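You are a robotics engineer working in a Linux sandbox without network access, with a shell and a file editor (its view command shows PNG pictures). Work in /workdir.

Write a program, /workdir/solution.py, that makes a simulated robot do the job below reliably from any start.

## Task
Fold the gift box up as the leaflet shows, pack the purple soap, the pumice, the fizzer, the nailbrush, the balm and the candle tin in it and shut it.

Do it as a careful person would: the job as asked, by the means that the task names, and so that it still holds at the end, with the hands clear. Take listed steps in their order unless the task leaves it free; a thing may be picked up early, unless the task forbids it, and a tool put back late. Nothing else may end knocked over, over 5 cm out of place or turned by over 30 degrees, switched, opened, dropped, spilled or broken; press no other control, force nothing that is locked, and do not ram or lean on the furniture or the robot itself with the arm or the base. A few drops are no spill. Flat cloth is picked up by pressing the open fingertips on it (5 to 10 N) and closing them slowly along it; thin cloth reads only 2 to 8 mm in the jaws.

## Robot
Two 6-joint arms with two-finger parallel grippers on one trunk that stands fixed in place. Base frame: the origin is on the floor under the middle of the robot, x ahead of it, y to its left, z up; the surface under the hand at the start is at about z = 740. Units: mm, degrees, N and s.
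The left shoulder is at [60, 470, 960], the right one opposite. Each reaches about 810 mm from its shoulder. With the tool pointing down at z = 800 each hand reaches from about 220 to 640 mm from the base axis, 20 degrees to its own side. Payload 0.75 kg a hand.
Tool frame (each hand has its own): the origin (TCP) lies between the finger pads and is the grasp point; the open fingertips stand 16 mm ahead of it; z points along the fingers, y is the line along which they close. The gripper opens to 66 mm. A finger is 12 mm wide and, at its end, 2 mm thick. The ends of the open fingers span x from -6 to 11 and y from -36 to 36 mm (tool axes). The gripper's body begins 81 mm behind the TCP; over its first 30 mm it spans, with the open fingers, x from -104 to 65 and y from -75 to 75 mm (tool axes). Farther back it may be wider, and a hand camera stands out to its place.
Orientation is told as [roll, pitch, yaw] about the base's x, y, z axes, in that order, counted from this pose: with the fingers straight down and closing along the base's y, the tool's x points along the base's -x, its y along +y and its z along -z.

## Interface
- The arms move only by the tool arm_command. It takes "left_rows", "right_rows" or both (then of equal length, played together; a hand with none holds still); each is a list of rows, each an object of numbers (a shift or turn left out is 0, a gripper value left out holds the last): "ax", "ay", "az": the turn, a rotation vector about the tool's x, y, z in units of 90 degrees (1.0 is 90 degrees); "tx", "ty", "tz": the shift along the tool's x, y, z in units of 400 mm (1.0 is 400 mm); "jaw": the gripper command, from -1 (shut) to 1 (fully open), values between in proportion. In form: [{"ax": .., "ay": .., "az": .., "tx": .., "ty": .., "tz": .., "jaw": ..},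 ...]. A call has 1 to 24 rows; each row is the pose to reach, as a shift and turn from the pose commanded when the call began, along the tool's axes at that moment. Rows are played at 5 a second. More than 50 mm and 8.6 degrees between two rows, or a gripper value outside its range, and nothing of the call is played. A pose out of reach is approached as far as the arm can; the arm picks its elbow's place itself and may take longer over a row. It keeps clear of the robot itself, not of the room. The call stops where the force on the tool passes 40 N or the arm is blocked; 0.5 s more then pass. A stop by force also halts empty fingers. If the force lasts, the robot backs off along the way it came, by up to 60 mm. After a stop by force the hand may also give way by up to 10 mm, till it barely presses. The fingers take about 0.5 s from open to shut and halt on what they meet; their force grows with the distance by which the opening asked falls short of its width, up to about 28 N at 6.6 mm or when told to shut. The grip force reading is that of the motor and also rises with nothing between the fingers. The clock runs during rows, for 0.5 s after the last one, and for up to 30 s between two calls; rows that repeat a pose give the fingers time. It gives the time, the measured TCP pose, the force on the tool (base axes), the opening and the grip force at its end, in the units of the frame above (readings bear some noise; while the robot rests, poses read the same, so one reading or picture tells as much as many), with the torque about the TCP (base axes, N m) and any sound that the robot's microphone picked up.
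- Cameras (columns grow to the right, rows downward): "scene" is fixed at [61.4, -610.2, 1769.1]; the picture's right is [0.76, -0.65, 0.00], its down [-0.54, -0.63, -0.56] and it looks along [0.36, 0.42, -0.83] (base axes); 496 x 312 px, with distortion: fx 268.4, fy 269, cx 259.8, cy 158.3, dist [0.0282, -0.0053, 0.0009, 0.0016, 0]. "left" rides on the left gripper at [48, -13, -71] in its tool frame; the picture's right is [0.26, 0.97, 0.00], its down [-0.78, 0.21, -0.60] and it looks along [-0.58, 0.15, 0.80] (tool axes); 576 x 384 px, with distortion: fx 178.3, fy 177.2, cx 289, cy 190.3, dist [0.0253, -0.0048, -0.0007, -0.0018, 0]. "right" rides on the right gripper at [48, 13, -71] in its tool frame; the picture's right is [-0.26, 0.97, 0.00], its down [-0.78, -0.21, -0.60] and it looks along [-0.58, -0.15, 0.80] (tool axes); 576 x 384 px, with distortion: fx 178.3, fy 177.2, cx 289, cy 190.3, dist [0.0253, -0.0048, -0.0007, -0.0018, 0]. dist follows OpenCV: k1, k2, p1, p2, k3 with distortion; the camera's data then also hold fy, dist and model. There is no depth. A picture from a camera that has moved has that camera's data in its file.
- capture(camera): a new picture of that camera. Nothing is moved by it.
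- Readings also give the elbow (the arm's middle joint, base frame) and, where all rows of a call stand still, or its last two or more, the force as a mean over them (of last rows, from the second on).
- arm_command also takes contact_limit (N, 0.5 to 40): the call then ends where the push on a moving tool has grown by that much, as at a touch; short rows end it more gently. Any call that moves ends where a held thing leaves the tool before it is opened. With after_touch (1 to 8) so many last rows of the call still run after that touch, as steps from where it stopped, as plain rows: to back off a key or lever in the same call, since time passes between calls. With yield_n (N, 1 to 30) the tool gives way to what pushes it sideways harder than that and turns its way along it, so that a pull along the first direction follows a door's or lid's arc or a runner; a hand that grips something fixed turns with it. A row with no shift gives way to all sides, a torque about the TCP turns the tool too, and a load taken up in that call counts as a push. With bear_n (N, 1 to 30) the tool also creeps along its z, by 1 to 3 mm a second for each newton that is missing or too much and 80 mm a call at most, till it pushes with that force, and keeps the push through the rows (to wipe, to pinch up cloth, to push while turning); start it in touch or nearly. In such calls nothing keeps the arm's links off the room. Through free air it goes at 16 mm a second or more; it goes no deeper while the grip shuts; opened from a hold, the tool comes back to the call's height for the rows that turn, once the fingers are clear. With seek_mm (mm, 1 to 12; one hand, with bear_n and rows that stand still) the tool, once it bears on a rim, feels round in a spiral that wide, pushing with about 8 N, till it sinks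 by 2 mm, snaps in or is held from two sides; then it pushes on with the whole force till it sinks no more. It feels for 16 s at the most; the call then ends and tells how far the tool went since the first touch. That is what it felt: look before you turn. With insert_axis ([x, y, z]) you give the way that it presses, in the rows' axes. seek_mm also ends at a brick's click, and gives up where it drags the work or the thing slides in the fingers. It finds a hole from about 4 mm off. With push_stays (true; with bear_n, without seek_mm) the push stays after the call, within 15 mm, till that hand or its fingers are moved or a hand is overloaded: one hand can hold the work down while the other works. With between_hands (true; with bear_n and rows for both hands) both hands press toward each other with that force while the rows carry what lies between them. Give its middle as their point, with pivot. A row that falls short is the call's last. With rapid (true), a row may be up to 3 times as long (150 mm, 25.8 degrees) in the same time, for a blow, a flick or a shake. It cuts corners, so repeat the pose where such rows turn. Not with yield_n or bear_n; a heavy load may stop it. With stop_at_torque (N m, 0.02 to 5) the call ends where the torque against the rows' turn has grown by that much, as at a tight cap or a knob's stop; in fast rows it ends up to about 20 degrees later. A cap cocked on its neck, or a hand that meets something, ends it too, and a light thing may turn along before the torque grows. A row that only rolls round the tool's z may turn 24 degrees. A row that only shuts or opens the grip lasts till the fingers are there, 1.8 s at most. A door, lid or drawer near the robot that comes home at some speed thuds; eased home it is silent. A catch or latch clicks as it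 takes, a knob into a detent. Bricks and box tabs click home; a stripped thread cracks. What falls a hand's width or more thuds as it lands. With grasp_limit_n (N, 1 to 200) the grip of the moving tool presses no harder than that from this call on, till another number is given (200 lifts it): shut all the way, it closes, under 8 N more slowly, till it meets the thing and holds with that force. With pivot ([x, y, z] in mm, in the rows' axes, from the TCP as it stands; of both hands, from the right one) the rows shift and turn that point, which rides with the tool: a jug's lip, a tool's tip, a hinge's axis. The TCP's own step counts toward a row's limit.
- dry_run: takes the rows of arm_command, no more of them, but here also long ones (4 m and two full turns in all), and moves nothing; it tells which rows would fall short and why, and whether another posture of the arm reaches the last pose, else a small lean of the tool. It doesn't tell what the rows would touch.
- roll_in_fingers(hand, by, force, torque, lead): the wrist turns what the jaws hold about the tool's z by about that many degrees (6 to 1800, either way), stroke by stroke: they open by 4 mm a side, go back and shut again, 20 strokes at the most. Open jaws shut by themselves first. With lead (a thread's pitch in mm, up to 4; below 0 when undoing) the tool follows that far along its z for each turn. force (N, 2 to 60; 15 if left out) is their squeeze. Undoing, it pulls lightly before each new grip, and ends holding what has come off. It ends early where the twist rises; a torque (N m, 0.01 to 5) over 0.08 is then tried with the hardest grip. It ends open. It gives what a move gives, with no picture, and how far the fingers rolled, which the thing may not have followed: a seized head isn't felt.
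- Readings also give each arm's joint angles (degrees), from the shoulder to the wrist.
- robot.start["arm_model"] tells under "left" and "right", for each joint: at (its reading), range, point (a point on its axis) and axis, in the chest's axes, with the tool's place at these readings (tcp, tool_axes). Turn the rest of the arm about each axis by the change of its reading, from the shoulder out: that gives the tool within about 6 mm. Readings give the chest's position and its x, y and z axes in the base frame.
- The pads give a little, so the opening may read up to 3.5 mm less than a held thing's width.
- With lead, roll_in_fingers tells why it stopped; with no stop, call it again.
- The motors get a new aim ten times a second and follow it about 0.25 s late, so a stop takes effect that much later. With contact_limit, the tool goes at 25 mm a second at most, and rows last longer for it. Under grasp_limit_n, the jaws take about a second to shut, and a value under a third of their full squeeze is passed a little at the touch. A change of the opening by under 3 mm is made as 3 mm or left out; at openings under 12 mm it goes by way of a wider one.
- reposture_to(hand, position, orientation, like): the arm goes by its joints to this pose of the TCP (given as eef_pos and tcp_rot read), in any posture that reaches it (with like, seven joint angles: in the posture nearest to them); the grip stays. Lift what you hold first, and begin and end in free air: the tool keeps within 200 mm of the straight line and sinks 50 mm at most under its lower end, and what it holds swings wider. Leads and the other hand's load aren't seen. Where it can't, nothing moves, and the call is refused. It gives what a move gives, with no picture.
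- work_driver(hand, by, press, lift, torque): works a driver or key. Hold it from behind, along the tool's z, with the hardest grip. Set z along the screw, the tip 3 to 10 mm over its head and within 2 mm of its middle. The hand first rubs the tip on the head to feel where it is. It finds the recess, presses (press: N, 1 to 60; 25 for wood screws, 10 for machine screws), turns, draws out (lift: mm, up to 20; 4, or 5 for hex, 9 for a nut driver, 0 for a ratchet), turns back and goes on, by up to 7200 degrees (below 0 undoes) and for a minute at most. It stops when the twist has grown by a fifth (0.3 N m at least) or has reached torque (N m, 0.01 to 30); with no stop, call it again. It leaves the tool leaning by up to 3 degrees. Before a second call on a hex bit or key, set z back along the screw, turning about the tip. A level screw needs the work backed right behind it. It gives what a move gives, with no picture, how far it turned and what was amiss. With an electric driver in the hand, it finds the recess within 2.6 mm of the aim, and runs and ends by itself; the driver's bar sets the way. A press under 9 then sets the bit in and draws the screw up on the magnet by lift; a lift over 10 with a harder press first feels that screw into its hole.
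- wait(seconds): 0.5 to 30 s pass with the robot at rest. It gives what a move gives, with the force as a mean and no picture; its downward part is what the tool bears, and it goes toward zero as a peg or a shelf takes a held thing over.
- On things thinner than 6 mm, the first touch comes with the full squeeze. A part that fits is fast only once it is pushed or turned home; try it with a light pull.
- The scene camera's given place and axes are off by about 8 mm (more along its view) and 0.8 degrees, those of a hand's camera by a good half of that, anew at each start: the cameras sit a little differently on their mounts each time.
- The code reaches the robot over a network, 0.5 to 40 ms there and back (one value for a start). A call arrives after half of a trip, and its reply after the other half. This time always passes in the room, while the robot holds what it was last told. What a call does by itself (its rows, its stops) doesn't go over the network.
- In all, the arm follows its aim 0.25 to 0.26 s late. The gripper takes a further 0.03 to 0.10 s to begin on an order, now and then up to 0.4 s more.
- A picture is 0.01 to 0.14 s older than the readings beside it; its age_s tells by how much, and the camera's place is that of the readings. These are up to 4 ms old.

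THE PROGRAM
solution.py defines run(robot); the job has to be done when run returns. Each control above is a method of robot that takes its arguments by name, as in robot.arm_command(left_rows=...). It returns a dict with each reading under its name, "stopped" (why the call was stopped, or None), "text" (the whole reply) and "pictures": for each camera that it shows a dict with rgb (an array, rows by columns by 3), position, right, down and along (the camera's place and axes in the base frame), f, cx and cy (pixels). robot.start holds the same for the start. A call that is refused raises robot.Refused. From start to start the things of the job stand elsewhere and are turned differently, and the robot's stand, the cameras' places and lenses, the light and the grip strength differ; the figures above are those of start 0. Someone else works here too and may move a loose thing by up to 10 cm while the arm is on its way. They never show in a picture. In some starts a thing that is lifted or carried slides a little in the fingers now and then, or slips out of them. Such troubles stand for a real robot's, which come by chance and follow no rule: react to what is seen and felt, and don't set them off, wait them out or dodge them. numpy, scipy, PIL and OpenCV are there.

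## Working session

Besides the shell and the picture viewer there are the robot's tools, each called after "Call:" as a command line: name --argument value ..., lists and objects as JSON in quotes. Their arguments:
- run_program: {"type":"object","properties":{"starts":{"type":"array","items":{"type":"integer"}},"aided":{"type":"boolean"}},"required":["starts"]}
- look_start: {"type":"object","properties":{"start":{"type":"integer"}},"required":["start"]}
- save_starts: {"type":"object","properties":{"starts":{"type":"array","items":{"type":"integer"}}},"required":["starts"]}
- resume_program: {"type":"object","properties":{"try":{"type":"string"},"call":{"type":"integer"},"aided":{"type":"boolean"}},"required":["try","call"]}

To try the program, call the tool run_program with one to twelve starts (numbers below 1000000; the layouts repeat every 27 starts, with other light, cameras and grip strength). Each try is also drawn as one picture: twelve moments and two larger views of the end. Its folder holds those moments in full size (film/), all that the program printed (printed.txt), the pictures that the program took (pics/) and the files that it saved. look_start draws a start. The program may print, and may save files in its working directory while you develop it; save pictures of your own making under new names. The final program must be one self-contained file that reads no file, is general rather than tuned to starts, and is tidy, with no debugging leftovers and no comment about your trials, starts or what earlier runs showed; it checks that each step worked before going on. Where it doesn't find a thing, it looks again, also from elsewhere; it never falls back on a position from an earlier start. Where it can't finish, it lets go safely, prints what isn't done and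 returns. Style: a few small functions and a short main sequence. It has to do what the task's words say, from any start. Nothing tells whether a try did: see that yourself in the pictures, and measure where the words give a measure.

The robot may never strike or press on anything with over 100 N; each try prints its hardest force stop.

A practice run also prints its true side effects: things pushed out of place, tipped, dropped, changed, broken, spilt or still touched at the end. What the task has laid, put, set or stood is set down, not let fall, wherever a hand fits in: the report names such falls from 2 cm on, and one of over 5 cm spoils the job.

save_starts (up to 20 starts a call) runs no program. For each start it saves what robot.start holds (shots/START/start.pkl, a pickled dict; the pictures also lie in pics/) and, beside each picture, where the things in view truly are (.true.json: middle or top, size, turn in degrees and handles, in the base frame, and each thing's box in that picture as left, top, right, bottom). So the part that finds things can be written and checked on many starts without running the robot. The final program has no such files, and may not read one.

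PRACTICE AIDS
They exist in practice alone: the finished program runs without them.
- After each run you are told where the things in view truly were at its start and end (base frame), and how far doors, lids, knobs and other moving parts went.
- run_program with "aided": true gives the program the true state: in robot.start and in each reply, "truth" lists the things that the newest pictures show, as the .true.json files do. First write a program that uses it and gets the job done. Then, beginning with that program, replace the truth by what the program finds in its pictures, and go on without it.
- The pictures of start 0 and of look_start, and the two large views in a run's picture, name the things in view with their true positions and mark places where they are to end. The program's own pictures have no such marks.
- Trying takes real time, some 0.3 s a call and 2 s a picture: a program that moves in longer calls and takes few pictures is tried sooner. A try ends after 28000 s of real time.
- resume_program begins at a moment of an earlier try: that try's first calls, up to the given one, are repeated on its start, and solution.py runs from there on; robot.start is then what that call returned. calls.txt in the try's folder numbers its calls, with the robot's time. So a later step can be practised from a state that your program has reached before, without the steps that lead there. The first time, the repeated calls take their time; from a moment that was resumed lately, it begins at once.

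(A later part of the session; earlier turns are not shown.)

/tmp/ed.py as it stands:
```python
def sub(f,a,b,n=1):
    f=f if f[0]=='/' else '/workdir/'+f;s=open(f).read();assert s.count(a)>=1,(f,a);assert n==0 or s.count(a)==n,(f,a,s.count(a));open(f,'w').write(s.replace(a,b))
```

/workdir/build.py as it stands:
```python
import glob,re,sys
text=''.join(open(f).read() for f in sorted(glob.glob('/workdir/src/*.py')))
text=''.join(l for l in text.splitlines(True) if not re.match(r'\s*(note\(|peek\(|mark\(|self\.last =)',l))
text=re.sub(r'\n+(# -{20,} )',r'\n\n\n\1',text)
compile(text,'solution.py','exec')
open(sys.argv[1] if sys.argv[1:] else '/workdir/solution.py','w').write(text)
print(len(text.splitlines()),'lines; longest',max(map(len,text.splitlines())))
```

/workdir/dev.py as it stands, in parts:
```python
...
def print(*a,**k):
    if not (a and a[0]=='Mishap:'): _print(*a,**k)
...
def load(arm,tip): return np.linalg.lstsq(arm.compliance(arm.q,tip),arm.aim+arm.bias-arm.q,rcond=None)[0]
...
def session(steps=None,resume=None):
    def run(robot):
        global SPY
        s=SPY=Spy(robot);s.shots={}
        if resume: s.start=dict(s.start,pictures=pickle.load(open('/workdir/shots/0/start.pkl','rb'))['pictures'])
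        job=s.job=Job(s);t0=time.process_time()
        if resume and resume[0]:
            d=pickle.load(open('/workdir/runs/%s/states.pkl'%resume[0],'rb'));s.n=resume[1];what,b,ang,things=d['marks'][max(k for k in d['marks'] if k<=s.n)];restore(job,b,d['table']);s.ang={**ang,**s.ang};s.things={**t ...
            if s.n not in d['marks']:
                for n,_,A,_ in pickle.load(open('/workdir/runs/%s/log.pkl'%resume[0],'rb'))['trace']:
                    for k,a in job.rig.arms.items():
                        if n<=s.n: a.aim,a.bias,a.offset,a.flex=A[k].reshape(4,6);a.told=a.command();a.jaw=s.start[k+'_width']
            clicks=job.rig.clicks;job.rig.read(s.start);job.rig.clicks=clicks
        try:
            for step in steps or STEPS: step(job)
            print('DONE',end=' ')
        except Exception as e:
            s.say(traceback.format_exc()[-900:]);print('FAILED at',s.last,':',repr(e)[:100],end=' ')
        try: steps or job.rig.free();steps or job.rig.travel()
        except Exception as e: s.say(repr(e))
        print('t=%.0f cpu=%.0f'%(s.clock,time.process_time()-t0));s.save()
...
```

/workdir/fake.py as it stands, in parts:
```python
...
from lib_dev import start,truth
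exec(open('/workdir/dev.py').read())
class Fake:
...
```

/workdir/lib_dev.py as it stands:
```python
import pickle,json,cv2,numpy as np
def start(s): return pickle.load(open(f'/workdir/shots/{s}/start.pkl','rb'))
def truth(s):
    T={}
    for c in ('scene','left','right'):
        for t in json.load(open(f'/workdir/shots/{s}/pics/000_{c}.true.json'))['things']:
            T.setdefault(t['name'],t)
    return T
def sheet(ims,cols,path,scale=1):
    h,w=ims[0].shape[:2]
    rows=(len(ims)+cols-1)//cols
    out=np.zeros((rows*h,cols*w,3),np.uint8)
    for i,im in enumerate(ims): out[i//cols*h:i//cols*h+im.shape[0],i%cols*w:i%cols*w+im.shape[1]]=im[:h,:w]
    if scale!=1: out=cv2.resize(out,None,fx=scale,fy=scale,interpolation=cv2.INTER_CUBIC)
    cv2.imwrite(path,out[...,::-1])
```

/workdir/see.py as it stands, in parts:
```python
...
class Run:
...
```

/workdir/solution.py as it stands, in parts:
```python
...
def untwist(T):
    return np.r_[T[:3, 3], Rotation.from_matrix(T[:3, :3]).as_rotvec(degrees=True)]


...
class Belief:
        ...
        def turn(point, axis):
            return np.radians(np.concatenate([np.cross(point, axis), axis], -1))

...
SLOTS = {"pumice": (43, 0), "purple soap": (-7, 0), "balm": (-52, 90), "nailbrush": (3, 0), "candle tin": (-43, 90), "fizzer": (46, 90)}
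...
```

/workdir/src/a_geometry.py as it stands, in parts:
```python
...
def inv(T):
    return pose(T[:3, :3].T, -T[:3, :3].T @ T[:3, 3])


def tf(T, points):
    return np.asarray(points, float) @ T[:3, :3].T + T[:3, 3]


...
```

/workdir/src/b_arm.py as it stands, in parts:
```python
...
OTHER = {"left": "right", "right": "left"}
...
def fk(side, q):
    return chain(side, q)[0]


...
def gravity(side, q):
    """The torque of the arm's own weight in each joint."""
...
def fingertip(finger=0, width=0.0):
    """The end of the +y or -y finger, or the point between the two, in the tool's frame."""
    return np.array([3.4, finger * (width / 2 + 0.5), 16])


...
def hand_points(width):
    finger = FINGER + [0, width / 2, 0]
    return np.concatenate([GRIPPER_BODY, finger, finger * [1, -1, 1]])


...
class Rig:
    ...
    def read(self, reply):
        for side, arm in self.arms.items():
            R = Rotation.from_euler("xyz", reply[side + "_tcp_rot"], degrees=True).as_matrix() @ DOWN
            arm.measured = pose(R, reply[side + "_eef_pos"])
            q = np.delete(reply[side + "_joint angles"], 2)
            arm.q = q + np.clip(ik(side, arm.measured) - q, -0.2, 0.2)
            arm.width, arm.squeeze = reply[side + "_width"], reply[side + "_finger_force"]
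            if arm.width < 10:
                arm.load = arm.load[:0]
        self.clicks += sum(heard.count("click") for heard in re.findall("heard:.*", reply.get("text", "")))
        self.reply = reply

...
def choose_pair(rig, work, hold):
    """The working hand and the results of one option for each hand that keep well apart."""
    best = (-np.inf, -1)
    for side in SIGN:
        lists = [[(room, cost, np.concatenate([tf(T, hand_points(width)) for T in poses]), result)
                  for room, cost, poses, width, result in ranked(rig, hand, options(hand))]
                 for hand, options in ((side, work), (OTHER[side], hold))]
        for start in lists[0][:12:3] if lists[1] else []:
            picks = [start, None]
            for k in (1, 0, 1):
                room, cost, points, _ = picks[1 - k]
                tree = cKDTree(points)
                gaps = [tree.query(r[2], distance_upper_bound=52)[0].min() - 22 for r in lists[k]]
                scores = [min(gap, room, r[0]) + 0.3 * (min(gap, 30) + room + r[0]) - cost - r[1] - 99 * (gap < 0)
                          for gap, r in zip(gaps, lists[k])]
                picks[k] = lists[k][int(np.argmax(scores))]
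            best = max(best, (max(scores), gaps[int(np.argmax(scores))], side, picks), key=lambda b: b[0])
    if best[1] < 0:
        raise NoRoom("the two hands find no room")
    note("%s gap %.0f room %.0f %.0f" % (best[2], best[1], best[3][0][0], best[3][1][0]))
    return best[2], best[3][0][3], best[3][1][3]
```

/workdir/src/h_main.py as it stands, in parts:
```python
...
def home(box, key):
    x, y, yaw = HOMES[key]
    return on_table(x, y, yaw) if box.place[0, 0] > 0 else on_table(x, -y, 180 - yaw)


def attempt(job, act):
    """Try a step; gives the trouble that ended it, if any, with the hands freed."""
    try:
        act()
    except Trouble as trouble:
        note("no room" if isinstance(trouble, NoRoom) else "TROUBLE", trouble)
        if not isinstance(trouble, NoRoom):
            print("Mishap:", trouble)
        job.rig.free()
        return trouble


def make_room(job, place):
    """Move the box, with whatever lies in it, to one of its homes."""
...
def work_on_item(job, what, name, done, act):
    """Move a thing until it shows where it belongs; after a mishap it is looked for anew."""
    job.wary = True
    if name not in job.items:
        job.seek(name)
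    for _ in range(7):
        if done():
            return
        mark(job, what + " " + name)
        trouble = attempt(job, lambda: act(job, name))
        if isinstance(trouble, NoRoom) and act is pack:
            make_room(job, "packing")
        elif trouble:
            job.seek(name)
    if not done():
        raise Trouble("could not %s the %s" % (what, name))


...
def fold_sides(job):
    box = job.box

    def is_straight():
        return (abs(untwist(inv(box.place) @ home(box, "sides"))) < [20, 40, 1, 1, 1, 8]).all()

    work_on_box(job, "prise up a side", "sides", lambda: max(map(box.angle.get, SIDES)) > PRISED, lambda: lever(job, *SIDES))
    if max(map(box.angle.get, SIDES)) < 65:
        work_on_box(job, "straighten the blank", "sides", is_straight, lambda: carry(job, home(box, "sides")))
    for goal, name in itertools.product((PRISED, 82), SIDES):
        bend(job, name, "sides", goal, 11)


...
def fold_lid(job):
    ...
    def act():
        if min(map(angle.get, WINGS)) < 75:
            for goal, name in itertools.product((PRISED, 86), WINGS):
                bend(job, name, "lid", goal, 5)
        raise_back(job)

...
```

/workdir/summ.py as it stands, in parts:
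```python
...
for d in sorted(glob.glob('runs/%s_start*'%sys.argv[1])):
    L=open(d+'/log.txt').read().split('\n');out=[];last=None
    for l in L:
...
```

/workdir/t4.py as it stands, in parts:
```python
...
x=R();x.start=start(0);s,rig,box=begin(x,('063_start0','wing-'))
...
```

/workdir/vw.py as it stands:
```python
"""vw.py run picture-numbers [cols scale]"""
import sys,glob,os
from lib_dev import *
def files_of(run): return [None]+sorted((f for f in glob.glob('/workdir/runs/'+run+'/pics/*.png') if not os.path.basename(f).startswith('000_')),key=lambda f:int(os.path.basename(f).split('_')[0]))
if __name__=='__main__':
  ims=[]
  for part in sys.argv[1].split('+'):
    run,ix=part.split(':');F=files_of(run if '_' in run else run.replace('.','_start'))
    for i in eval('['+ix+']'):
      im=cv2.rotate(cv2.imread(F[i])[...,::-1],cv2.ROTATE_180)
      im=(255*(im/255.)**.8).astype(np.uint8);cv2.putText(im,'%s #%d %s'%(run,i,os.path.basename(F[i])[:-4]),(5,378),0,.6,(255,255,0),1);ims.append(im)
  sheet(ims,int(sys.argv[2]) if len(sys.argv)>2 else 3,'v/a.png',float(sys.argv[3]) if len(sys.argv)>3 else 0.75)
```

```bash
cd /workdir && cat > /tmp/a.py <<'EOF'
exec(open('/workdir/dev.py').read())
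import re
for d in sorted(glob.glob('runs/0[7-8]*_start*')):
    try: L=pickle.load(open(d+'/log.pkl','rb'));t=open(d+'/log.txt').read()
    except Exception: continue
    fs=[f for f in L['fits'] if f['who']=='raise_back']
    if not fs: continue
    f=fs[0];e=L['shots'][f['index']];st=pickle.loads(f['state']);holder=OTHER[e['cam']];c=e['call']
    prev=[x for x in L['shots'].values() if x['call']<c][-1];rim=prev['ang'].get('rim',0)-e['ang'].get('rim',0)
    P=pickle.loads(prev['state'])['box']['place'];out=[]
    for n,name,A,r in L['trace']:
        if c-9<=n<c:
            a=A[holder].reshape(4,6);q=np.delete(r[holder+'_joint angles'],2)
            T=inv(P)@fk(holder,q+a[2]+a[3]*gravity(holder,q));H=tf(T,hand_points(0))
            H=H[abs(H[:,0])<90]
            gap=np.hypot(np.maximum(0,abs(H[:,1]+88)-5),np.maximum(0,H[:,2]-56))
            out.append((tf(T,fingertip()),gap.min(),H[gap.argmin()],T[:3,2],T[:3,1]))
    o=out[-2]
    print(d[5:].replace('_start','.'),'drim %.1f'%rim,'tip',out[1][0].round(0),o[0].round(0),'gap %.0f'%o[1],o[2].round(0),'z',(o[3]*100).round(0),'y',(o[4]*100).round(0))
EOF
python3 /tmp/a.py
```

```text
070.12 drim 0.0 tip [ 28. -11.   5.] [ 29. -14.   4.] gap 31 [ 24. -52.  58.] z [  -1.   -1. -100.] y [85. 53. -1.]
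073.55 drim 0.1 tip [ 28. -10.   3.] [ 28. -11.   3.] gap 34 [ 23. -49.  57.] z [   0.   -0. -100.] y [84. 54.  0.]
073.56 drim 0.3 tip [ 28. -11.   2.] [ 28. -11.   2.] gap 36 [ 57. -85.  92.] z [  -1.    0. -100.] y [ -4. 100.   0.]
073.63 drim 3.5 tip [-29. -11.   3.] [-28. -13.   2.] gap 40 [ -4. -43.  56.] z [   0.   -1. -100.] y [100.  -4.   0.]
073.67 drim 0.0 tip [ 30. -11.   2.] [ 30. -13.   2.] gap 32 [ 25. -51.  56.] z [   0.   -1. -100.] y [83. 56. -0.]
073.72 drim 0.0 tip [ 30. -13.   3.] [ 30. -13.   3.] gap 32 [ 24. -51.  57.] z [  -0.   -0. -100.] y [86. 51. -1.]
073.75 drim 0.0 tip [ 29. -11.   1.] [ 30. -11.   1.] gap 34 [ 24. -49.  55.] z [  -0.    0. -100.] y [84. 54. -0.]
073.80 drim 0.2 tip [-29. -11.   2.] [-28. -12.   2.] gap 40 [ -6. -43.  56.] z [   0.   -1. -100.] y [100.  -9.   0.]
074.103 drim 0.0 tip [ 30. -11.   2.] [ 30. -12.   2.] gap 33 [ 25. -50.  56.] z [  -0.   -0. -100.] y [84. 54. -0.]
074.130 drim 0.0 tip [ 29. -12.   3.] [ 29. -13.   3.] gap 20 [ 32. -63.  60.] z [ -7.  19. -98.] y [80. 60.  6.]
074.57 drim 0.0 tip [ 29. -10.   3.] [ 29. -12.   2.] gap 27 [ 13. -56.  61.] z [ -8.  19. -98.] y [99. 15. -5.]
074.58 drim 0.0 tip [ 31. -10.   4.] [ 30. -12.   4.] gap 28 [ 15. -56.  63.] z [ -8.  19. -98.] y [99. 16. -6.]
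074.60 drim 0.9 tip [ 29. -12.   1.] [ 28. -13.   2.] gap 37 [ 57. -85.  93.] z [  -1.   -1. -100.] y [ -4. 100.  -1.]
074.61 drim 0.0 tip [ 27. -10.   2.] [ 27. -11.   2.] gap 35 [ 54. -86.  91.] z [  -1.   -0. -100.] y [ -1. 100.  -0.]
074.62 drim 0.1 tip [28. -9. -0.] [29. -9.  0.] gap 35 [ 23. -48.  54.] z [   0.    0. -100.] y [85. 53.  0.]
074.64 drim 0.0 tip [29. -9.  2.] [30. -9.  1.] gap 35 [ 13. -84.  91.] z [   1.   -0. -100.] y [ -3. 100.  -0.]
074.65 drim 0.0 tip [ 28. -10.   2.] [ 29. -10.   1.] gap 36 [ 59. -83.  92.] z [  -0.   -0. -100.] y [ -6. 100.  -0.]
074.68 drim 0.1 tip [ 28. -10.   2.] [ 27. -11.   1.] gap 42 [  4. -41.  56.] z [  -1.   -0. -100.] y [100.   5.  -1.]
074.78 drim 6.8 tip [-28. -11.   3.] [-27. -13.   2.] gap 40 [ -4. -43.  56.] z [   0.   -1. -100.] y [100.  -5.   0.]
080.293 drim 0.1 tip [28. -9.  1.] [28. -9.  1.] gap 44 [  4. -39.  55.] z [  -0.   -0. -100.] y [100.   4.  -0.]
080.301 drim 0.0 tip [ 29. -11.   3.] [ 29. -12.   3.] gap 33 [ 24. -50.  57.] z [  -0.    0. -100.] y [83. 55. -0.]
080.304 drim 0.0 tip [ 28. -10.   2.] [ 27. -11.   2.] gap 36 [ 54. -85.  92.] z [  -1.    0. -100.] y [ -2. 100.   0.]
080.307 drim 0.1 tip [ 29. -11.   2.] [ 28. -10.   2.] gap 41 [  6. -42.  56.] z [   0.   -0. -100.] y [100.  10.   0.]
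080.310 drim 0.1 tip [ 27. -11.   3.] [ 26. -13.   3.] gap 32 [ 22. -51.  57.] z [  -1.   -1. -100.] y [83. 55. -1.]
080.311 drim 0.1 tip [ 28. -10.   2.] [ 28. -11.   2.] gap 41 [  5. -42.  56.] z [  -0.    0. -100.] y [100.   6.  -0.]
080.313 drim 0.0 tip [29. -9.  3.] [ 27. -10.   2.] gap 23 [ 27. -60.  59.] z [ -6.  19. -98.] y [83. 56.  5.]
080.314 drim 1.4 tip [-28. -11.   2.] [-28. -13.   2.] gap 41 [-52. -42.  56.] z [   0.   -1. -100.] y [100.   1.   0.]
080.317 drim 0.1 tip [ 30. -12.   1.] [ 31. -11.   2.] gap 36 [ 16. -87.  92.] z [   0.   -0. -100.] y [ -5. 100.  -0.]
080.321 drim 0.1 tip [-29. -12.   2.] [-28. -12.   2.] gap 40 [ -5. -43.  56.] z [   0.   -1. -100.] y [100.  -5.   0.]
082.314 drim 0.0 tip [-29. -12.   2.] [-29. -13.   2.] gap 41 [ -4. -42.  56.] z [  -0.   -1. -100.] y [100.  -2.  -0.]
082.322 drim 0.1 tip [ 30. -12.   2.] [ 29. -12.   3.] gap 32 [ 24. -51.  57.] z [  -1.   -0. -100.] y [83. 55. -1.]
082.325 drim 0.0 tip [ 27. -11.   3.] [ 29. -12.   3.] gap 33 [ 25. -50.  57.] z [   0.   -1. -100.] y [82. 57. -0.]
082.326 drim 0.0 tip [ 29. -11.   2.] [ 29. -11.   2.] gap 36 [ 17. -87.  92.] z [   0.   -0. -100.] y [ -8. 100.  -0.]
082.327 drim 0.0 tip [ 30. -11.   3.] [ 29. -12.   3.] gap 21 [ 28. -62.  59.] z [ -6.  20. -98.] y [83. 55.  6.]
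082.330 drim 0.1 tip [ 29. -11.   2.] [ 28. -12.   2.] gap 37 [ 55. -85.  93.] z [  -0.   -1. -100.] y [ -3. 100.  -1.]
082.332 drim 0.0 tip [28. -8.  2.] [28. -9.  3.] gap 37 [ 14. -85.  93.] z [   0.   -0. -100.] y [ -7. 100.  -0.]
082.335 drim 2.3 tip [30. -9.  3.] [ 28. -11.   3.] gap 22 [ 29. -61.  60.] z [ -7.  19. -98.] y [82. 57.  5.]
082.338 drim 0.1 tip [ 29. -12.   2.] [ 27. -13.   2.] gap 39 [  5. -44.  56.] z [  -1.   -1. -100.] y [100.   7.  -1.]
082.339 drim 0.0 tip [27. -8.  3.] [ 26. -10.   3.] gap 37 [ 54. -84.  93.] z [  -1.   -0. -100.] y [ -3. 100.  -0.]
089.415 drim 0.0 tip [ 29. -11.   1.] [ 28. -12.   1.] gap 41 [  4. -42.  56.] z [  -0.   -0. -100.] y [100.   5.  -0.]
089.421 drim 0.0 tip [ 28. -11.   2.] [ 27. -13.   2.] gap 20 [ 26. -63.  59.] z [ -6.  19. -98.] y [85. 53.  5.]
089.423 drim 0.1 tip [ 30. -11.   3.] [ 28. -12.   2.] gap 32 [ 24. -51.  56.] z [  -1.   -0. -100.] y [83. 55. -1.]
```

```bash
cd /workdir && grep -n -A42 "== pack pumice" runs/089_start421/log.txt | tail -32 | cut -c1-130; cat > /tmp/a.py <<'EOF'
exec(open('/workdir/see.py').read())
R=Run('089.421')
for n,name,A,r in R.L['trace']:
    if 627<=n<=641 or 703<=n<=717:
        s='left' if n<700 else 'right'
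        print(n,name[:4],'%.1f'%r['clock'],np.array(r[s+'_eef_pos']).round(0),'w',r[s+'_width'])
EOF
python3 /tmp/a.py
```

```text
248- 653 1129 take purple soap left (-90,0,0) level -4.3 w 43.2
249- 657 1142 fit pack #127 l ok (41, 1) err(-9,-5,-0)
250- 662 1146 set left -4 short 4.6 w 43.2
251- 666 1150 fit pack #128 l ok (91, 0) err(-9,-5,-0)
252- 666 1150 spot purple soap ok 0.82 (403,54,81) #128 true (412,56,81) z753 tilt0
253- 667 1155 == pack balm | box (406,3,-9) front=86 rim=86 inner=91 back=32 flap=77 s+=88 w+=93 be+=90 fe+=90 s-=90 w-=92 be-=87 
254- 667 1155 score ((21,left))
255- 671 1161 spot balm ok 0.84 (623,492,0) #129 true (626,498,27) z749 tilt0
256- 677 1169 take balm left (330,0,0) level -5.1 w 38.3
257- 682 1183 fit pack #130 l ok (136, 19) err(-9,-5,-0)
258- 687 1188 set left -4 short 5.5 w 38.3
259- 691 1192 fit pack #131 l ok (110, 39) err(-9,-4,-1)
260- 691 1192 spot balm ok 0.63 (362,55,0) #131 true (367,60,-58) z752 tilt0
261- 693 1201 == pack nailbrush | box (405,4,-10) front=87 rim=86 inner=91 back=33 flap=78 s+=88 w+=93 be+=90 fe+=90 s-=91 w-=93 b
262- 693 1201 score ((18,right))
263- 697 1206 spot nailbrush ok 0.79 (467,-493,3) #132 true (473,-489,-177) z751 tilt0
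264- 703 1213 take nailbrush right (-90,0,0) level -4.0 w 29.0
265- 707 1222 fit pack #133 r ok (57, 10) err(-9,-4,-0)
266- 712 1226 set right -4 short 5.2 w 29.0
267- 716 1231 fit pack #134 r ok (84, 14) err(-8,-4,-0)
268- 716 1231 spot nailbrush ok 0.78 (403,-34,78) #134 true (410,-30,-99) z754 tilt0
269- 717 1232 == pack candle tin | box (406,4,-9) front=88 rim=87 inner=91 back=32 flap=78 s+=88 w+=92 be+=90 fe+=90 s-=90 w-=93 b
270- 717 1232 score ((22,right))
271- 721 1241 spot candle tin ok 0.78 (579,-469,0) #135 true (587,-465,33) z749 tilt0
272- 727 1249 take candle tin right (180,0,0) level -4.8 w 48.2
273- 731 1259 fit pack #136 r BAD (61, 48) err(-8,-4,-0)
274- 736 1264 set right -4 short 5.3 w 48.2
275- 740 1268 fit pack #137 r BAD (59, 44) err(-7,-2,-0)
276- 740 1268 spot candle tin ok 0.78 (356,-28,0) #137 true (362,-22,114) z752 tilt0
277- 741 1274 == pack fizzer | box (406,4,-9) front=88 rim=87 inner=91 back=32 flap=78 s+=88 w+=92 be+=90 fe+=90 s-=90 w-=93 be-=8
278- 741 1274 score ((14,right))
279- 746 1283 spot fizzer ok 0.82 (339,-515,0) #138 true (346,-509,-70) z749 tilt0
627 arm_ 1088.3 [374. 496. 757.] w 65.9
628 arm_ 1089.4 [376. 495. 762.] w 65.9
629 arm_ 1091.5 [375. 496. 763.] w 41.6
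630 arm_ 1092.6 [374. 494. 803.] w 41.6
631 arm_ 1098.0 [302. 352. 830.] w 41.6
632 arm_ 1102.3 [461.  51. 834.] w 41.6
634 arm_ 1103.4 [458.  48. 800.] w 41.6
635 arm_ 1104.3 [456.  49. 787.] w 41.4
636 arm_ 1105.3 [457.  49. 779.] w 41.4
637 arm_ 1106.2 [456.  50. 769.] w 41.4
638 arm_ 1107.1 [458.  48. 768.] w 41.4
639 arm_ 1108.6 [457.  48. 766.] w 50.4
640 arm_ 1110.1 [458.  46. 792.] w 50.4
641 arm_ 1111.2 [455.  50. 880.] w 50.4
703 arm_ 1213.4 [ 479. -495.  763.] w 29.0
704 arm_ 1214.5 [ 478. -493.  804.] w 29.0
705 arm_ 1219.9 [ 432. -151.  834.] w 29.0
706 arm_ 1221.6 [406. -18. 839.] w 29.0
708 arm_ 1222.8 [409. -22. 800.] w 29.0
709 arm_ 1223.7 [409. -22. 789.] w 29.0
710 arm_ 1224.6 [409. -22. 781.] w 29.0
711 arm_ 1225.5 [409. -22. 772.] w 29.0
712 arm_ 1226.5 [408. -22. 770.] w 29.0
713 arm_ 1228.0 [408. -23. 767.] w 38.0
714 arm_ 1229.5 [410. -21. 795.] w 38.0
715 arm_ 1230.6 [409. -22. 884.] w 38.0
717 arm_ 1232.4 [ 436. -154.  877.] w 38.0
```

```bash
cd /workdir && cat /tmp/ed.py; python3 - <<'EOF'
exec(open('/tmp/ed.py').read())
f='src/h_main.py'
sub(f,'''def attempt(job, act):''','''def is_home(box, key, limits):
    """Whether the box is within these limits of a home: across, along and in its turn."""
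    return (abs(untwist(inv(box.place) @ home(box, key))[[0, 1, 5]]) < limits).all()


def attempt(job, act):''')
sub(f,'''    box = job.box

    def is_straight():
        return (abs(untwist(inv(box.place) @ home(box, "sides"))) < [20, 40, 1, 1, 1, 8]).all()

    work_on_box''','''    box = job.box
    work_on_box''')
sub(f,'''"sides", is_straight, lambda''','''"sides", lambda: is_home(box, "sides", (20, 40, 8)), lambda''')
sub(f,'''    make_room(job, "packing")
    for name in SLOTS:''','''    for _ in range(3):
        if not is_home(job.box, "packing", (14, 18, 5)):
            make_room(job, "packing")
    for name in SLOTS:''')
EOF
python3 build.py; grep -h "== pack pumice" runs/089*/log.txt | cut -c1-60; printf "exec(open('/workdir/dev.py').read())\nrun=session()\n" > solution.py
```

```text
def sub(f,a,b,n=1):
    f=f if f[0]=='/' else '/workdir/'+f;s=open(f).read();assert s.count(a)>=1,(f,a);assert n==0 or s.count(a)==n,(f,a,s.count(a));open(f,'w').write(s.replace(a,b))
1889 lines; longest 147
 653 1144 == pack pumice | box (383,-59,1) front=86 rim=91 i
 669 1163 == pack pumice | box (383,-58,1) front=86 rim=91 i
 690 1196 == pack pumice | box (404,1,-9) front=85 rim=91 in
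 605 1057 == pack pumice | box (386,-50,3) front=86 rim=86 i
 620 1078 == pack pumice | box (404,4,-9) front=87 rim=86 in
 652 1164 == pack pumice | box (383,-54,1) front=87 rim=86 i
 672 1197 == pack pumice | box (401,4,-9) front=87 rim=87 in
```

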